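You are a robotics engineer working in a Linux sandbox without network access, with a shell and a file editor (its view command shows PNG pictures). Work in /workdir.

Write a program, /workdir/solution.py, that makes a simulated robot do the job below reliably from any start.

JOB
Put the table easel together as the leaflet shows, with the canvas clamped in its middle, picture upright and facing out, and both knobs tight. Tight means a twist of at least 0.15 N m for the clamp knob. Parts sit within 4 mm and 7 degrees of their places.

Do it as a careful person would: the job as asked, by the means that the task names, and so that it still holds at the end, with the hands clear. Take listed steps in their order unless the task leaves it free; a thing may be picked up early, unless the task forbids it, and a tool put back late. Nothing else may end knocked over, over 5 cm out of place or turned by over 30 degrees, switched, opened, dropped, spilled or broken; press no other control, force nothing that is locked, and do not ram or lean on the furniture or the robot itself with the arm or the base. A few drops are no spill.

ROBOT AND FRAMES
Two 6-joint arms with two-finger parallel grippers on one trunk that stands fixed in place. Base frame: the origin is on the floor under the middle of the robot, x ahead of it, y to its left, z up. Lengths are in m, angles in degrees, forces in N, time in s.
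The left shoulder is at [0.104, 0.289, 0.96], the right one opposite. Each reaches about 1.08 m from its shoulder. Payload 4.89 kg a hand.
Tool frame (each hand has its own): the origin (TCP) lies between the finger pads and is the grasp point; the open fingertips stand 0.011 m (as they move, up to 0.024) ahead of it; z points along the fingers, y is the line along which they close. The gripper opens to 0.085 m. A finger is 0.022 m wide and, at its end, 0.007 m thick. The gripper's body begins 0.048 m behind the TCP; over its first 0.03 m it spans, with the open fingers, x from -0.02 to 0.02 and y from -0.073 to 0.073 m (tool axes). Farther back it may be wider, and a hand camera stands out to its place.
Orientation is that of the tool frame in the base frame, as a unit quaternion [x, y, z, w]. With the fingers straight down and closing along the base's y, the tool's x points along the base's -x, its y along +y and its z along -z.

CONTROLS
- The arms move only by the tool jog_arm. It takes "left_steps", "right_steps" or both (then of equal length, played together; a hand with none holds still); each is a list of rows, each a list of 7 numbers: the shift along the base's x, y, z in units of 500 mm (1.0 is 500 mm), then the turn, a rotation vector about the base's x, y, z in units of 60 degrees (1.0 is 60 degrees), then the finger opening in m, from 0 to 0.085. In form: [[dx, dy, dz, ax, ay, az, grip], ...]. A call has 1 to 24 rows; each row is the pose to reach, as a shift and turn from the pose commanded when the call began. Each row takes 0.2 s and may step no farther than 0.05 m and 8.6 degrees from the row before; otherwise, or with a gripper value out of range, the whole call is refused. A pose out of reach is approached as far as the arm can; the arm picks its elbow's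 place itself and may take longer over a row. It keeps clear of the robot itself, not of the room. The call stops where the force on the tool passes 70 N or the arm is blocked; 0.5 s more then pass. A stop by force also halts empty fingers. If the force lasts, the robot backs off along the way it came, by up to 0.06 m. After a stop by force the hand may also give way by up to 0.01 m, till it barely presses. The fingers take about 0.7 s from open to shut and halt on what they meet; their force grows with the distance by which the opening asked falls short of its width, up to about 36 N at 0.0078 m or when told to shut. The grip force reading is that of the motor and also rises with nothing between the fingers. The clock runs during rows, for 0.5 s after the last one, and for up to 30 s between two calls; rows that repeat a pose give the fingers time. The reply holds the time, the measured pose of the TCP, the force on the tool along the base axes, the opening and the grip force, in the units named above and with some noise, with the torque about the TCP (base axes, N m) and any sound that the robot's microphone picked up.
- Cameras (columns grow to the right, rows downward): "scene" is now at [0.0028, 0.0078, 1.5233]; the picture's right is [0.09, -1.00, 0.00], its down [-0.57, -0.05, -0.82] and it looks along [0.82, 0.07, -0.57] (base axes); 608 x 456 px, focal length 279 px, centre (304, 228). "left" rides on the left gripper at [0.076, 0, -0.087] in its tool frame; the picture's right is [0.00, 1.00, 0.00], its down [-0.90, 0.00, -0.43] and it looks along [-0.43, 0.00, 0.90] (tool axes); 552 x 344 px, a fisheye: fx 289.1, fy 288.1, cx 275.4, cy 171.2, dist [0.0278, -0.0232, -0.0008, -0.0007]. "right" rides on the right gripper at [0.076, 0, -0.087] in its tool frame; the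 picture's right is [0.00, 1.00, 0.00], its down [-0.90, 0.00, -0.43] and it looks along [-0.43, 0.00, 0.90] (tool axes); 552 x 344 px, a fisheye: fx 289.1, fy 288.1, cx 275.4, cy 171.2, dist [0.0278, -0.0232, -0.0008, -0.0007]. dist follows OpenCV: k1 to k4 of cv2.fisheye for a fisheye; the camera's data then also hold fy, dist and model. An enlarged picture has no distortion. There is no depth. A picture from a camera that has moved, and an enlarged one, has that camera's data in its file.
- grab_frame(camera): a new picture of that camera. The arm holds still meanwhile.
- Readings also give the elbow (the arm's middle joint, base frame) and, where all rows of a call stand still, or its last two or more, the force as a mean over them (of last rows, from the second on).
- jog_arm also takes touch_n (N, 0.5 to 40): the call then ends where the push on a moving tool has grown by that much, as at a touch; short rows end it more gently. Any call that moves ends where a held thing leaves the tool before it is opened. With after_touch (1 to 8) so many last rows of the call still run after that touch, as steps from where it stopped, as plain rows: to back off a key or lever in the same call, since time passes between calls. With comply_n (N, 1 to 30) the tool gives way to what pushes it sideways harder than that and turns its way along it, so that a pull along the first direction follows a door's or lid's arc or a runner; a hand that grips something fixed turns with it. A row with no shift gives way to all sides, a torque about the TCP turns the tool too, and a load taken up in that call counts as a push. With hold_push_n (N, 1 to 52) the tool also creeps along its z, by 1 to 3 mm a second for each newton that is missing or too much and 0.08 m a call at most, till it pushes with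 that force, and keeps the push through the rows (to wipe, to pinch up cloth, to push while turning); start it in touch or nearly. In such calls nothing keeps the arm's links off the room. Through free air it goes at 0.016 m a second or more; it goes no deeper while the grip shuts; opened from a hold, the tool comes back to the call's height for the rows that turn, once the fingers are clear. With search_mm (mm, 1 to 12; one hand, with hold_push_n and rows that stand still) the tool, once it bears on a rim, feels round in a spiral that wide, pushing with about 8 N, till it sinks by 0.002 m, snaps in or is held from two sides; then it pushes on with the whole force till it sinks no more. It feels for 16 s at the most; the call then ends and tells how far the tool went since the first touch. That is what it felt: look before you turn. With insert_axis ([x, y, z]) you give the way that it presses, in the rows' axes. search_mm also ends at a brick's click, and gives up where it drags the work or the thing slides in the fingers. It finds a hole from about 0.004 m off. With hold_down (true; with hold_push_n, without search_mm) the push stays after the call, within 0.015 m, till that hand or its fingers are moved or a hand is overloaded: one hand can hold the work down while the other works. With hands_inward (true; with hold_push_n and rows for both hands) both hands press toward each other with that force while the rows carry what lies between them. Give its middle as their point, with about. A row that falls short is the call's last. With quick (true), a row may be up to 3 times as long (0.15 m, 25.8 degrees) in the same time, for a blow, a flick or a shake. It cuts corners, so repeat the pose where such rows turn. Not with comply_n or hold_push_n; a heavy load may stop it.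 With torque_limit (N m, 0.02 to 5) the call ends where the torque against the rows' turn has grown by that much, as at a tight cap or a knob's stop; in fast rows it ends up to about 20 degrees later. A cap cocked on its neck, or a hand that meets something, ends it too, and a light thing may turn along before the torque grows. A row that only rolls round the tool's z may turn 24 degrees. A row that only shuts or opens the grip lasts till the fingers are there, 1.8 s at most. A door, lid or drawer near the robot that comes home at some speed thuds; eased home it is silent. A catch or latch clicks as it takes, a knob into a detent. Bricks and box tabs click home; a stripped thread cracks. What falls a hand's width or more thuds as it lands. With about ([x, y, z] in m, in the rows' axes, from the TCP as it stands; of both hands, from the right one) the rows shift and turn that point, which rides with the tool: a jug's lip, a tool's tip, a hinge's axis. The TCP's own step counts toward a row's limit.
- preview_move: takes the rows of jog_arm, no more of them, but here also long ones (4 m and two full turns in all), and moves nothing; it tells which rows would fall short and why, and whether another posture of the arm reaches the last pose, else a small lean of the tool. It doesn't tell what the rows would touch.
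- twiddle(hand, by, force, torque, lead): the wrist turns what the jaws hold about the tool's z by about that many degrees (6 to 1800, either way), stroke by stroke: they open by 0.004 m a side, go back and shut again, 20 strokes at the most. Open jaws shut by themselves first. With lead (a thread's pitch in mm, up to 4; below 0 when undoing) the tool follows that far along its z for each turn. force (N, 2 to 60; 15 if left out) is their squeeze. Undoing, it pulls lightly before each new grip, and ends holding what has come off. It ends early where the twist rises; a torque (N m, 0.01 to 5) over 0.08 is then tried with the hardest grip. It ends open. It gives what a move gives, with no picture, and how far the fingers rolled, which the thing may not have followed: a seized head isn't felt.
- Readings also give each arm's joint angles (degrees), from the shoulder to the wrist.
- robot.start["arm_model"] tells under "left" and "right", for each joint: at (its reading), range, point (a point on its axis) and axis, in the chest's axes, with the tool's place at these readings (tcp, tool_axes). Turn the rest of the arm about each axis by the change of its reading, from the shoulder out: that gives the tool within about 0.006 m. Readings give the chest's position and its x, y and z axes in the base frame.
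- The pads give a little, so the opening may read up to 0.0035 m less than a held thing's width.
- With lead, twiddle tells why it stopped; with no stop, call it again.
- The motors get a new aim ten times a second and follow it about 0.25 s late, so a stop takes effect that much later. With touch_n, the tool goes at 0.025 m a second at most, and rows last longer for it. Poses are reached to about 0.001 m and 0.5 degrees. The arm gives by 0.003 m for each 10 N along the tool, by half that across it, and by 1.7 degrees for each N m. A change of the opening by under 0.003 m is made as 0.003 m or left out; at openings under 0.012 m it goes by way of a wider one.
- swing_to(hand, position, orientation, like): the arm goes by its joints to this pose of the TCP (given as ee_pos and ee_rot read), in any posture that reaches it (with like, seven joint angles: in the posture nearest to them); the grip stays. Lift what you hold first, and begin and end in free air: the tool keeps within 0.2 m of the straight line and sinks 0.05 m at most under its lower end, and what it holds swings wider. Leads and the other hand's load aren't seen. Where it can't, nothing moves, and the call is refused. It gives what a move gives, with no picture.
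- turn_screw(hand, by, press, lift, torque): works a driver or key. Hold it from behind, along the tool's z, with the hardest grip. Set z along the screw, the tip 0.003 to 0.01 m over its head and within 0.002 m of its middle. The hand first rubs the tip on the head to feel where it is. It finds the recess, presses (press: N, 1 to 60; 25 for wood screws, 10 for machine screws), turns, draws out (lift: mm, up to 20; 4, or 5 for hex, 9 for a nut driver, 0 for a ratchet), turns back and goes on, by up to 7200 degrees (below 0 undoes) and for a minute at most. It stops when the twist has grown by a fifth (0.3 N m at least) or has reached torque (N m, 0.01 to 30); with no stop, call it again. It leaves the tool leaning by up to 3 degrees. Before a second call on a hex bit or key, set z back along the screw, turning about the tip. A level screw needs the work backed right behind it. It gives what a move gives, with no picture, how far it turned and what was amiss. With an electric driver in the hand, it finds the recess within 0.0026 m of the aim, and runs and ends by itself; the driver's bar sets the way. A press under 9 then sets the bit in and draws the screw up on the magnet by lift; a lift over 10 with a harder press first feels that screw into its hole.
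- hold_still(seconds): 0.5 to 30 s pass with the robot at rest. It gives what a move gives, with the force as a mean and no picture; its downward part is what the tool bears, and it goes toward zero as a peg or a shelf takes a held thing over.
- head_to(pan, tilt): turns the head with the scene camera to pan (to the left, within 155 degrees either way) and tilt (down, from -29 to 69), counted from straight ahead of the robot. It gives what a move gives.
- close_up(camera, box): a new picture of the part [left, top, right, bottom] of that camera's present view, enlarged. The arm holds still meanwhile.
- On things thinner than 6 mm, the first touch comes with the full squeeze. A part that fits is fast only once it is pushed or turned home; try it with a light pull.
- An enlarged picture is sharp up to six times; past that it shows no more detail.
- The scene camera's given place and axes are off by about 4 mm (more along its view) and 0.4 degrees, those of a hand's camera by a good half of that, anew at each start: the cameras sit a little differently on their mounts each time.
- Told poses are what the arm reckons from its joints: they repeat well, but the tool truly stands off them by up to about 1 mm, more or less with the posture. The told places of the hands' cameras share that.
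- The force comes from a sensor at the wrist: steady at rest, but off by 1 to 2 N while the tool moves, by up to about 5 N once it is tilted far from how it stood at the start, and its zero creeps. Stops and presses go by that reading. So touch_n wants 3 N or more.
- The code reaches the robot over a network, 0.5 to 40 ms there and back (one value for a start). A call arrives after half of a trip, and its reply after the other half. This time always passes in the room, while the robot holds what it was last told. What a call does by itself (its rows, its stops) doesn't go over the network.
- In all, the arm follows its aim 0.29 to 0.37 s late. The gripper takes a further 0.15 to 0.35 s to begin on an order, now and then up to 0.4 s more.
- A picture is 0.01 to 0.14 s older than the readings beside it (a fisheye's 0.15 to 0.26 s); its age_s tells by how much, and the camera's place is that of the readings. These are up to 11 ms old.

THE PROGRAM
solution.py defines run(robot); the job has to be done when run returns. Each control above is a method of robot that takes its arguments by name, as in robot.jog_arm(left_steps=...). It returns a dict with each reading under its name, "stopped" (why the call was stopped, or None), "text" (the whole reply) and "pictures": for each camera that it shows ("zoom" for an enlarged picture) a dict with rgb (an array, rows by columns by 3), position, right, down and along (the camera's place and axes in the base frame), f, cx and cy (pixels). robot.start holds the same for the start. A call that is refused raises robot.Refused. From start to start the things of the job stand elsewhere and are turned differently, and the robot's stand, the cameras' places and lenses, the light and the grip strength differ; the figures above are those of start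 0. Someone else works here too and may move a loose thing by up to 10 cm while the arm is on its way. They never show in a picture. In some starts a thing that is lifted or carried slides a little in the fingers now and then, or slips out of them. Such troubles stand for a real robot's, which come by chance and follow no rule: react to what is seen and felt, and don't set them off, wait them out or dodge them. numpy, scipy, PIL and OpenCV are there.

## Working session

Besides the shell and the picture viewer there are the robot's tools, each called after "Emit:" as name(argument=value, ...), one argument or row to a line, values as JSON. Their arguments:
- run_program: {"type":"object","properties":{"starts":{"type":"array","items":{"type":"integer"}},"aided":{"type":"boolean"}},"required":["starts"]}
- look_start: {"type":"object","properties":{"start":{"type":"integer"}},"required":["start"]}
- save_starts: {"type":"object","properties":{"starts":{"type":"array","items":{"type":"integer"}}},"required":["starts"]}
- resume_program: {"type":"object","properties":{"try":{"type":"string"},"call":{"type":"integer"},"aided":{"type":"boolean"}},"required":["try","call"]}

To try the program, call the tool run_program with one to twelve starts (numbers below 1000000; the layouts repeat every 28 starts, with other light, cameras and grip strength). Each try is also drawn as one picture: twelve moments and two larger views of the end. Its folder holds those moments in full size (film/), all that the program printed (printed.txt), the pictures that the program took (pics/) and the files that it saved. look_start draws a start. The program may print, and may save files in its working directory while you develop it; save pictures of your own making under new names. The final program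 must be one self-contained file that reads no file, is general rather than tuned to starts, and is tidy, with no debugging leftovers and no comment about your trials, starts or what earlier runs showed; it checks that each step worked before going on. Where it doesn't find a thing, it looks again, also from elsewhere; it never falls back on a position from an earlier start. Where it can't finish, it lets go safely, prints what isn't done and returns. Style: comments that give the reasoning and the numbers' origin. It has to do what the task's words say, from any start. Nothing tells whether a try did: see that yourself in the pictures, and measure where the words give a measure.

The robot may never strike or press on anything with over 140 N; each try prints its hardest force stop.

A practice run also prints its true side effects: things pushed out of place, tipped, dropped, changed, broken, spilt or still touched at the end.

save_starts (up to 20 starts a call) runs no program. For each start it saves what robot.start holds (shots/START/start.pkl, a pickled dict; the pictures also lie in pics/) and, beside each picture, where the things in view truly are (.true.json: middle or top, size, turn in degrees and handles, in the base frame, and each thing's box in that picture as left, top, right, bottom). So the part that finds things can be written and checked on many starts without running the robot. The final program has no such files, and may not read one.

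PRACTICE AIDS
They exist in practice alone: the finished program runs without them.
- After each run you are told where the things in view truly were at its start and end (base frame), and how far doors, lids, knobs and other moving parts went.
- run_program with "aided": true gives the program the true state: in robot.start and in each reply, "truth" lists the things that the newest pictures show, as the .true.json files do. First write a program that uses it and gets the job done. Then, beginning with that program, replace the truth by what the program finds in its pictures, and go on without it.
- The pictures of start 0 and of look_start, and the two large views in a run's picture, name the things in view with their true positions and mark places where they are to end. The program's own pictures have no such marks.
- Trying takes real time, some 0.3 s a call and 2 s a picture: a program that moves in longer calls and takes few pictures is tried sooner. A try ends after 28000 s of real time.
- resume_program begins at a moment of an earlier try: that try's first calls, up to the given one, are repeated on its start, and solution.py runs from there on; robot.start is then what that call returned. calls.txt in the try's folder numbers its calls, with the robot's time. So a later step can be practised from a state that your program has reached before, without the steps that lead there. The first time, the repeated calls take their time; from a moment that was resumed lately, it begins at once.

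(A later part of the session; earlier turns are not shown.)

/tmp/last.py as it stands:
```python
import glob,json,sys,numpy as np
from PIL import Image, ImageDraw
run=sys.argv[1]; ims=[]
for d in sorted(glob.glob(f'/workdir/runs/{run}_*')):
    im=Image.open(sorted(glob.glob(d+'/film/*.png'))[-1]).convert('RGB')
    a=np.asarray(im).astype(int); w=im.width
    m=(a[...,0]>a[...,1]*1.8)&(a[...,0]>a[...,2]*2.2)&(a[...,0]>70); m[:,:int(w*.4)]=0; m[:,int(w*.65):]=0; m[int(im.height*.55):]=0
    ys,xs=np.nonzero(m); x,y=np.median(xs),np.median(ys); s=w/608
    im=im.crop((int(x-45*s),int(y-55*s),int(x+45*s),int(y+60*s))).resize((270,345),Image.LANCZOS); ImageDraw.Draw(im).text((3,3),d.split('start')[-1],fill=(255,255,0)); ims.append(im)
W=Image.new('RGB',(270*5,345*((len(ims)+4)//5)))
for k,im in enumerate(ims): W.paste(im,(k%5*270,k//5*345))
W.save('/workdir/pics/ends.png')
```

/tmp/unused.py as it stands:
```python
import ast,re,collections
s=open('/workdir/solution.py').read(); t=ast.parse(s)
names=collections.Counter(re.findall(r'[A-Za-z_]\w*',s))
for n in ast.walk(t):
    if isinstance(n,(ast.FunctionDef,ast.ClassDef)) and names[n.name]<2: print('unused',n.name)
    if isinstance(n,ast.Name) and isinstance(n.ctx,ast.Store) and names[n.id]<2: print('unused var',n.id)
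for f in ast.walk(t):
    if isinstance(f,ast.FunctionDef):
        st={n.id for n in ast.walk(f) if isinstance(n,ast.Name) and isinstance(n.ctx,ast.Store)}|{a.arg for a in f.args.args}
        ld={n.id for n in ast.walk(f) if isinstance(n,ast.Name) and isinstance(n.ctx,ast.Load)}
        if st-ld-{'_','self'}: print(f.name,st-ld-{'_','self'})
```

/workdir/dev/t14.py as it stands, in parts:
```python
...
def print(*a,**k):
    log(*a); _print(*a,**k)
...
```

Emit:
run_program(
  starts=[5074,5044,5049,5053,5057,5058,5061,5063,5064,5067],
)

```text
start 5074: the program ran to its end; ended at 2073 s after 1012 calls; force stops 0; side effects: none; picture: runs/053_start5074/film.png
truly, at the start (base frame, m): easel upright middle [0.835, 0.306, 0.757], turned -90.0 degrees; ledge peg middle [0.715, 0.151, 0.768], turned -90.0 degrees; easel upright middle [0.835, 0.246, 0.757], turned -90.0 degrees; ledge peg middle [0.715, 0.051, 0.768], turned -90.0 degrees; easel ledge middle [0.805, 0.377, 0.753], turned 0.0 degrees; painted canvas middle [0.945, -0.179, 0.807], turned -90.0 degrees; canvas clamp middle [1.005, -0.133, 0.745], turned -93.0 degrees; easel top rail middle [0.805, 0.466, 0.748], turned 0.0 degrees; rinsing cup middle [0.789, -0.056, 0.763], turned 94.0 degrees; clamp knob middle [0.775, -0.125, 0.75], turned 30.0 degrees; clamp knob middle [0.684, -0.143, 0.75], turned -19.0 degrees; easel base middle [0.872, 0.101, 0.776], turned -90.0 degrees; easel parts board middle [0.835, 0.101, 0.75], turned -90.0 degrees
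truly, at the end (base frame, m): easel upright middle [0.907, 0.156, 0.916], turned -90.0 degrees; ledge peg middle [0.889, 0.156, 0.845], turned -125.0 degrees; easel upright middle [0.908, 0.047, 0.916], turned -90.0 degrees; ledge peg middle [0.89, 0.046, 0.845], turned -124.0 degrees; easel ledge middle [0.89, 0.102, 0.864], turned -90.0 degrees; painted canvas middle [0.896, 0.103, 0.934], turned -90.0 degrees; canvas clamp middle [0.916, 0.102, 1.001], turned -90.0 degrees; easel top rail middle [0.933, 0.102, 1.044], turned -90.0 degrees; rinsing cup middle [0.813, 0.101, 0.774], turned -61.0 degrees; clamp knob middle [0.934, 0.047, 1.058], turned 22.0 degrees; clamp knob middle [0.934, 0.156, 1.058], turned -7.0 degrees; manikin waist middle [0.723, -0.479, 0.751], turned -90.0 degrees
The easel is put together, both knobs tight.

start 5044: the program ran to its end; ended at 2017 s after 941 calls; force stops 0; side effects: none; picture: runs/053_start5044/film.png
truly, at the start (base frame, m): easel upright middle [0.835, 0.406, 0.757], turned -90.0 degrees; ledge peg middle [0.715, 0.251, 0.768], turned -90.0 degrees; easel upright middle [0.835, 0.346, 0.757], turned -90.0 degrees; ledge peg middle [0.715, 0.151, 0.768], turned -90.0 degrees; easel ledge middle [0.805, 0.477, 0.753], turned 0.0 degrees; painted canvas middle [0.945, -0.079, 0.807], turned -90.0 degrees; canvas clamp middle [0.843, -0.018, 0.753], turned -85.0 degrees; easel top rail middle [0.805, 0.566, 0.748], turned 0.0 degrees; rinsing cup middle [0.705, -0.188, 0.763], turned -34.0 degrees; clamp knob middle [0.87, -0.162, 0.75], turned 62.0 degrees; clamp knob middle [0.806, -0.206, 0.75], turned -167.0 degrees; manikin hand middle [0.805, -0.284, 0.764], turned -90.0 degrees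; easel parts board middle [0.835, 0.201, 0.75], turned -90.0 degrees
truly, at the end (base frame, m): easel upright middle [0.908, 0.257, 0.916], turned -91.0 degrees; ledge peg middle [0.89, 0.257, 0.845], turned 121.0 degrees; easel upright middle [0.908, 0.147, 0.916], turned -91.0 degrees; ledge peg middle [0.89, 0.147, 0.845], turned 116.0 degrees; easel ledge middle [0.891, 0.202, 0.864], turned -90.0 degrees; painted canvas middle [0.896, 0.202, 0.934], turned -90.0 degrees; canvas clamp middle [0.915, 0.201, 1.001], turned -90.0 degrees; easel top rail middle [0.932, 0.203, 1.044], turned -90.0 degrees; rinsing cup middle [0.815, 0.203, 0.774], turned 84.0 degrees; clamp knob middle [0.933, 0.147, 1.058], turned -53.0 degrees; clamp knob middle [0.933, 0.257, 1.058], turned 168.0 degrees; manikin waist middle [0.723, -0.379, 0.751], turned -90.0 degrees
Setback: the knob isn't where it was.
The easel is put together, both knobs tight.

start 5049: the program ran to its end; ended at 1826 s after 870 calls; force stops 0; side effects: none; picture: runs/053_start5049/film.png
truly, at the start (base frame, m): easel upright middle [0.785, 0.306, 0.757], turned -90.0 degrees; ledge peg middle [0.665, 0.151, 0.768], turned -90.0 degrees; easel upright middle [0.785, 0.246, 0.757], turned -90.0 degrees; ledge peg middle [0.665, 0.051, 0.768], turned -90.0 degrees; easel ledge middle [0.755, 0.377, 0.753], turned 0.0 degrees; painted canvas middle [0.895, -0.179, 0.807], turned -90.0 degrees; canvas clamp middle [0.808, -0.141, 0.753], turned 104.0 degrees; easel top rail middle [0.755, 0.466, 0.748], turned 0.0 degrees; rinsing cup middle [0.784, -0.273, 0.763], turned 111.0 degrees; clamp knob middle [0.719, -0.057, 0.75], turned 7.0 degrees; clamp knob middle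 [0.722, -0.291, 0.75], turned 156.0 degrees; manikin hand middle [0.755, -0.384, 0.764], turned -90.0 degrees; manikin forearm middle [0.755, -0.449, 0.77], turned -90.0 degrees; manikin hips middle [0.855, -0.374, 0.777], turned -90.0 degrees; manikin waist middle [0.673, -0.479, 0.751], turned -90.0 degrees; easel base middle [0.822, 0.101, 0.776], turned -90.0 degrees
truly, at the end (base frame, m): easel upright middle [0.859, 0.156, 0.916], turned -91.0 degrees; ledge peg middle [0.841, 0.156, 0.845], turned -119.0 degrees; easel upright middle [0.857, 0.046, 0.916], turned -91.0 degrees; ledge peg middle [0.839, 0.047, 0.845], turned 123.0 degrees; easel ledge middle [0.841, 0.102, 0.864], turned -91.0 degrees; painted canvas middle [0.846, 0.101, 0.934], turned -91.0 degrees; canvas clamp middle [0.866, 0.1, 1.001], turned -91.0 degrees; easel top rail middle [0.883, 0.101, 1.044], turned -91.0 degrees; rinsing cup middle [0.765, 0.103, 0.774], turned -32.0 degrees; clamp knob middle [0.883, 0.046, 1.058], turned -1.0 degrees; clamp knob middle [0.886, 0.155, 1.058], turned 132.0 degrees; manikin waist middle [0.673, -0.479, 0.751], turned -90.0 degrees; manikin upper arm middle [0.755, -0.514, 0.776], turned -90.0 degrees; manikin forearm middle [0.755, -0.449, 0.77], turned -90.0 degrees; manikin hand middle [0.755, -0.384, 0.764], turned -90.0 degrees
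The easel is put together, both knobs tight.

start 5053: the program ran to its end; ended at 2086 s after 985 calls; force stops 0; side effects: none; picture: runs/053_start5053/film.png
truly, at the start (base frame, m): easel upright middle [0.885, 0.406, 0.757], turned -90.0 degrees; ledge peg middle [0.765, 0.251, 0.768], turned -90.0 degrees; easel upright middle [0.885, 0.346, 0.757], turned -90.0 degrees; ledge peg middle [0.765, 0.151, 0.768], turned -90.0 degrees; easel ledge middle [0.855, 0.477, 0.753], turned 0.0 degrees; painted canvas middle [0.995, -0.079, 0.807], turned -90.0 degrees; canvas clamp middle [0.849, -0.147, 0.75], turned -95.0 degrees; easel top rail middle [0.855, 0.566, 0.748], turned 0.0 degrees; rinsing cup middle [0.73, -0.145, 0.763], turned -161.0 degrees; clamp knob middle [0.869, -0.003, 0.75], turned 103.0 degrees; easel parts board middle [0.885, 0.201, 0.75], turned -90.0 degrees
truly, at the end (base frame, m): easel upright middle [0.957, 0.256, 0.916], turned -91.0 degrees; ledge peg middle [0.939, 0.256, 0.845], turned 84.0 degrees; easel upright middle [0.955, 0.146, 0.916], turned -91.0 degrees; ledge peg middle [0.937, 0.146, 0.845], turned 84.0 degrees; easel ledge middle [0.939, 0.202, 0.864], turned -91.0 degrees; painted canvas middle [0.944, 0.201, 0.934], turned -91.0 degrees; canvas clamp middle [0.964, 0.201, 1.001], turned -91.0 degrees; easel top rail middle [0.981, 0.202, 1.044], turned -91.0 degrees; rinsing cup middle [0.862, 0.203, 0.774], turned -32.0 degrees; clamp knob middle [0.984, 0.255, 1.058], turned -96.0 degrees; clamp knob middle [0.982, 0.146, 1.058], turned -21.0 degrees
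The easel is put together, both knobs tight.

start 5057: the program ran to its end; ended at 2051 s after 965 calls; force stops 0; side effects: none; picture: runs/053_start5057/film.png
truly, at the start (base frame, m): easel upright middle [0.785, 0.306, 0.757], turned -90.0 degrees; ledge peg middle [0.665, 0.151, 0.768], turned -90.0 degrees; easel upright middle [0.785, 0.246, 0.757], turned -90.0 degrees; ledge peg middle [0.665, 0.051, 0.768], turned -90.0 degrees; easel ledge middle [0.755, 0.377, 0.753], turned 0.0 degrees; painted canvas middle [0.895, -0.179, 0.807], turned -90.0 degrees; canvas clamp middle [0.84, -0.219, 0.75], turned 88.0 degrees; easel top rail middle [0.755, 0.466, 0.748], turned 0.0 degrees; rinsing cup middle [0.728, -0.236, 0.763], turned 19.0 degrees; clamp knob middle [0.663, -0.22, 0.75], turned -96.0 degrees; clamp knob middle [0.972, -0.114, 0.738], turned -120.0 degrees; manikin hand middle [0.755, -0.384, 0.764], turned -90.0 degrees; easel base middle [0.822, 0.101, 0.776], turned -90.0 degrees; easel parts board middle [0.785, 0.101, 0.75], turned -90.0 degrees; manikin waist middle [0.673, -0.479, 0.751], turned -90.0 degrees; manikin forearm middle [0.755, -0.449, 0.77], turned -90.0 degrees
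truly, at the end (base frame, m): easel upright middle [0.858, 0.155, 0.916], turned -90.0 degrees; ledge peg middle [0.84, 0.156, 0.845], turned 87.0 degrees; easel upright middle [0.857, 0.046, 0.916], turned -90.0 degrees; ledge peg middle [0.839, 0.045, 0.845], turned 93.0 degrees; easel ledge middle [0.84, 0.101, 0.864], turned -90.0 degrees; painted canvas middle [0.846, 0.1, 0.934], turned -90.0 degrees; canvas clamp middle [0.866, 0.1, 1.001], turned -90.0 degrees; easel top rail middle [0.882, 0.101, 1.044], turned -89.0 degrees; rinsing cup middle [0.763, 0.1, 0.774], turned -124.0 degrees; clamp knob middle [0.884, 0.046, 1.058], turned -112.0 degrees; clamp knob middle [0.884, 0.155, 1.058], turned 166.0 degrees; manikin waist middle [0.673, -0.479, 0.751], turned -90.0 degrees; manikin upper arm middle [0.755, -0.514, 0.776], turned -90.0 degrees; manikin forearm middle [0.755, -0.449, 0.77], turned -90.0 degrees; manikin hand middle [0.755, -0.384, 0.764], turned -90.0 degrees
Setback: the upright didn't go in.
The easel is put together, both knobs tight.

start 5058: the program ran to its end; ended at 2063 s after 1009 calls; force stops 0; side effects: none; picture: runs/053_start5058/film.png
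truly, at the start (base frame, m): easel upright middle [0.885, 0.306, 0.757], turned -90.0 degrees; ledge peg middle [0.765, 0.151, 0.768], turned -90.0 degrees; easel upright middle [0.885, 0.246, 0.757], turned -90.0 degrees; ledge peg middle [0.765, 0.051, 0.768], turned -90.0 degrees; easel ledge middle [0.855, 0.377, 0.753], turned 0.0 degrees; painted canvas middle [0.995, -0.179, 0.807], turned -90.0 degrees; canvas clamp middle [0.85, -0.125, 0.75], turned -138.0 degrees; easel top rail middle [0.855, 0.466, 0.748], turned 0.0 degrees; rinsing cup middle [0.769, -0.291, 0.763], turned 63.0 degrees; clamp knob middle [0.96, -0.046, 0.75], turned -110.0 degrees; clamp knob middle [0.823, -0.232, 0.75], turned -15.0 degrees
truly, at the end (base frame, m): easel upright middle [0.959, 0.156, 0.916], turned -91.0 degrees; ledge peg middle [0.941, 0.156, 0.845], turned -125.0 degrees; easel upright middle [0.958, 0.046, 0.916], turned -90.0 degrees; ledge peg middle [0.94, 0.047, 0.845], turned 125.0 degrees; easel ledge middle [0.941, 0.101, 0.864], turned -90.0 degrees; painted canvas middle [0.947, 0.101, 0.934], turned -90.0 degrees; canvas clamp middle [0.966, 0.101, 1.001], turned -90.0 degrees; easel top rail middle [0.983, 0.102, 1.044], turned -90.0 degrees; rinsing cup middle [0.864, 0.101, 0.774], turned -59.0 degrees; clamp knob middle [0.985, 0.155, 1.058], turned -106.0 degrees; clamp knob middle [0.985, 0.046, 1.058], turned -14.0 degrees; manikin waist middle [0.773, -0.479, 0.751], turned -90.0 degrees
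The easel is put together, both knobs tight.

start 5061: the program ran to its end; ended at 1970 s after 923 calls; force stops 0; side effects: none; picture: runs/053_start5061/film.png
truly, at the start (base frame, m): easel upright middle [0.785, 0.306, 0.757], turned -90.0 degrees; ledge peg middle [0.665, 0.151, 0.768], turned -90.0 degrees; easel upright middle [0.785, 0.246, 0.757], turned -90.0 degrees; ledge peg middle [0.665, 0.051, 0.768], turned -90.0 degrees; easel ledge middle [0.755, 0.377, 0.753], turned 0.0 degrees; painted canvas middle [0.895, -0.179, 0.807], turned -90.0 degrees; canvas clamp middle [0.786, -0.169, 0.753], turned -90.0 degrees; easel top rail middle [0.755, 0.466, 0.748], turned 0.0 degrees; rinsing cup middle [0.647, -0.234, 0.763], turned 10.0 degrees; clamp knob middle [0.764, -0.052, 0.75], turned 73.0 degrees; clamp knob middle [0.964, -0.106, 0.738], turned 11.0 degrees; manikin hand middle [0.755, -0.384, 0.764], turned -90.0 degrees; manikin forearm middle [0.755, -0.449, 0.77], turned -90.0 degrees; manikin hips middle [0.855, -0.374, 0.777], turned -90.0 degrees; manikin waist middle [0.673, -0.479, 0.751], turned -90.0 degrees; manikin thigh middle [0.855, -0.451, 0.788], turned -90.0 degrees
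truly, at the end (base frame, m): easel upright middle [0.859, 0.154, 0.916], turned -92.0 degrees; ledge peg middle [0.841, 0.155, 0.845], turned 98.0 degrees; easel upright middle [0.855, 0.045, 0.916], turned -92.0 degrees; ledge peg middle [0.837, 0.045, 0.845], turned 99.0 degrees; easel ledge middle [0.84, 0.101, 0.864], turned -92.0 degrees; painted canvas middle [0.845, 0.1, 0.933], turned -92.0 degrees; canvas clamp middle [0.865, 0.099, 1.0], turned -92.0 degrees; easel top rail middle [0.882, 0.1, 1.044], turned -92.0 degrees; rinsing cup middle [0.763, 0.102, 0.774], turned 136.0 degrees; clamp knob middle [0.882, 0.044, 1.058], turned -82.0 degrees; clamp knob middle [0.885, 0.153, 1.058], turned -99.0 degrees; manikin waist middle [0.673, -0.479, 0.751], turned -90.0 degrees; manikin upper arm middle [0.755, -0.514, 0.776], turned -90.0 degrees; manikin forearm middle [0.755, -0.449, 0.77], turned -90.0 degrees; manikin hand middle [0.755, -0.384, 0.764], turned -90.0 degrees
Setback: the upright slipped out of the fingers.
The easel is put together, both knobs tight.

start 5063: the program ran to its end; ended at 1892 s after 868 calls; force stops 0; side effects: none; picture: runs/053_start5063/film.png
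truly, at the start (base frame, m): easel upright middle [0.785, 0.306, 0.757], turned -90.0 degrees; ledge peg middle [0.665, 0.151, 0.768], turned -90.0 degrees; easel upright middle [0.785, 0.246, 0.757], turned -90.0 degrees; ledge peg middle [0.665, 0.051, 0.768], turned -90.0 degrees; easel ledge middle [0.755, 0.377, 0.753], turned 0.0 degrees; painted canvas middle [0.895, -0.179, 0.807], turned -90.0 degrees; canvas clamp middle [0.759, -0.132, 0.753], turned -64.0 degrees; easel top rail middle [0.755, 0.466, 0.748], turned 0.0 degrees; rinsing cup middle [0.849, -0.087, 0.763], turned -178.0 degrees; clamp knob middle [0.661, -0.233, 0.75], turned 39.0 degrees; clamp knob middle [0.634, -0.083, 0.75], turned -13.0 degrees; easel parts board middle [0.785, 0.101, 0.75], turned -90.0 degrees; easel base middle [0.822, 0.101, 0.776], turned -90.0 degrees; manikin hand middle [0.755, -0.384, 0.764], turned -90.0 degrees
truly, at the end (base frame, m): easel upright middle [0.855, 0.156, 0.916], turned -89.0 degrees; ledge peg middle [0.837, 0.155, 0.845], turned -119.0 degrees; easel upright middle [0.857, 0.046, 0.916], turned -89.0 degrees; ledge peg middle [0.838, 0.046, 0.845], turned -123.0 degrees; easel ledge middle [0.838, 0.102, 0.864], turned -89.0 degrees; painted canvas middle [0.844, 0.101, 0.934], turned -89.0 degrees; canvas clamp middle [0.864, 0.101, 1.001], turned -89.0 degrees; easel top rail middle [0.881, 0.103, 1.044], turned -89.0 degrees; rinsing cup middle [0.761, 0.1, 0.774], turned 70.0 degrees; clamp knob middle [0.883, 0.047, 1.058], turned 38.0 degrees; clamp knob middle [0.882, 0.156, 1.058], turned 4.0 degrees; manikin waist middle [0.673, -0.479, 0.751], turned -90.0 degrees; manikin upper arm middle [0.755, -0.514, 0.776], turned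 -90.0 degrees; manikin forearm middle [0.755, -0.449, 0.77], turned -90.0 degrees; manikin hand middle [0.755, -0.384, 0.764], turned -90.0 degrees
Setback: the upright didn't go in.
The easel is put together, both knobs tight.

start 5064: the program ran to its end; ended at 2212 s after 1032 calls; force stops 0; side effects: none; picture: runs/053_start5064/film.png
truly, at the start (base frame, m): easel upright middle [0.785, 0.306, 0.757], turned -90.0 degrees; ledge peg middle [0.665, 0.151, 0.768], turned -90.0 degrees; easel upright middle [0.785, 0.246, 0.757], turned -90.0 degrees; ledge peg middle [0.665, 0.051, 0.768], turned -90.0 degrees; easel ledge middle [0.755, 0.377, 0.753], turned 0.0 degrees; painted canvas middle [0.895, -0.179, 0.807], turned -90.0 degrees; canvas clamp middle [0.783, -0.117, 0.753], turned 161.0 degrees; easel top rail middle [0.755, 0.466, 0.748], turned 0.0 degrees; rinsing cup middle [0.844, -0.269, 0.763], turned 115.0 degrees; clamp knob middle [0.967, -0.098, 0.738], turned 133.0 degrees; clamp knob middle [0.614, -0.185, 0.74], turned 8.0 degrees; manikin hand middle [0.755, -0.384, 0.764], turned -90.0 degrees; easel base middle [0.822, 0.101, 0.776], turned -90.0 degrees; easel parts board middle [0.785, 0.101, 0.75], turned -90.0 degrees; manikin forearm middle [0.755, -0.449, 0.77], turned -90.0 degrees; manikin hips middle [0.855, -0.374, 0.777], turned -90.0 degrees
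truly, at the end (base frame, m): easel upright middle [0.857, 0.155, 0.916], turned -91.0 degrees; ledge peg middle [0.839, 0.155, 0.845], turned -96.0 degrees; easel upright middle [0.856, 0.045, 0.916], turned -91.0 degrees; ledge peg middle [0.838, 0.045, 0.845], turned -95.0 degrees; easel ledge middle [0.839, 0.101, 0.864], turned -91.0 degrees; painted canvas middle [0.844, 0.101, 0.933], turned -91.0 degrees; canvas clamp middle [0.864, 0.099, 1.0], turned -91.0 degrees; easel top rail middle [0.881, 0.101, 1.044], turned -91.0 degrees; rinsing cup middle [0.762, 0.101, 0.774], turned -20.0 degrees; clamp knob middle [0.883, 0.154, 1.058], turned 163.0 degrees; clamp knob middle [0.882, 0.045, 1.058], turned -9.0 degrees; manikin waist middle [0.673, -0.479, 0.751], turned -90.0 degrees; manikin upper arm middle [0.755, -0.514, 0.776], turned -90.0 degrees; manikin forearm middle [0.755, -0.449, 0.77], turned -90.0 degrees; manikin hand middle [0.755, -0.384, 0.764], turned -90.0 degrees
The easel is put together, both knobs tight.

start 5067: the program ran to its end; ended at 2085 s after 962 calls; force stops 0; side effects: none; picture: runs/053_start5067/film.png
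truly, at the start (base frame, m): easel upright middle [0.835, 0.306, 0.757], turned -90.0 degrees; ledge peg middle [0.715, 0.151, 0.768], turned -90.0 degrees; easel upright middle [0.835, 0.246, 0.757], turned -90.0 degrees; ledge peg middle [0.715, 0.051, 0.768], turned -90.0 degrees; easel ledge middle [0.805, 0.377, 0.753], turned 0.0 degrees; painted canvas middle [0.945, -0.179, 0.807], turned -90.0 degrees; canvas clamp middle [0.772, -0.065, 0.75], turned -165.0 degrees; easel top rail middle [0.805, 0.466, 0.748], turned 0.0 degrees; rinsing cup middle [1.051, -0.229, 0.75], turned 88.0 degrees; clamp knob middle [0.761, -0.268, 0.75], turned -85.0 degrees; clamp knob middle [0.893, -0.098, 0.75], turned -37.0 degrees
truly, at the end (base frame, m): easel upright middle [0.909, 0.155, 0.916], turned -90.0 degrees; ledge peg middle [0.891, 0.156, 0.845], turned -71.0 degrees; easel upright middle [0.908, 0.046, 0.916], turned -90.0 degrees; ledge peg middle [0.89, 0.046, 0.845], turned -71.0 degrees; easel ledge middle [0.891, 0.101, 0.864], turned -90.0 degrees; painted canvas middle [0.896, 0.101, 0.934], turned -90.0 degrees; canvas clamp middle [0.916, 0.1, 1.001], turned -90.0 degrees; easel top rail middle [0.933, 0.101, 1.044], turned -90.0 degrees; rinsing cup middle [0.815, 0.101, 0.774], turned 152.0 degrees; clamp knob middle [0.935, 0.155, 1.058], turned -84.0 degrees; clamp knob middle [0.934, 0.046, 1.058], turned -56.0 degrees; manikin waist middle [0.723, -0.479, 0.751], turned -90.0 degrees
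Setback: the upright didn't go in.
The easel is put together, both knobs tight.
```

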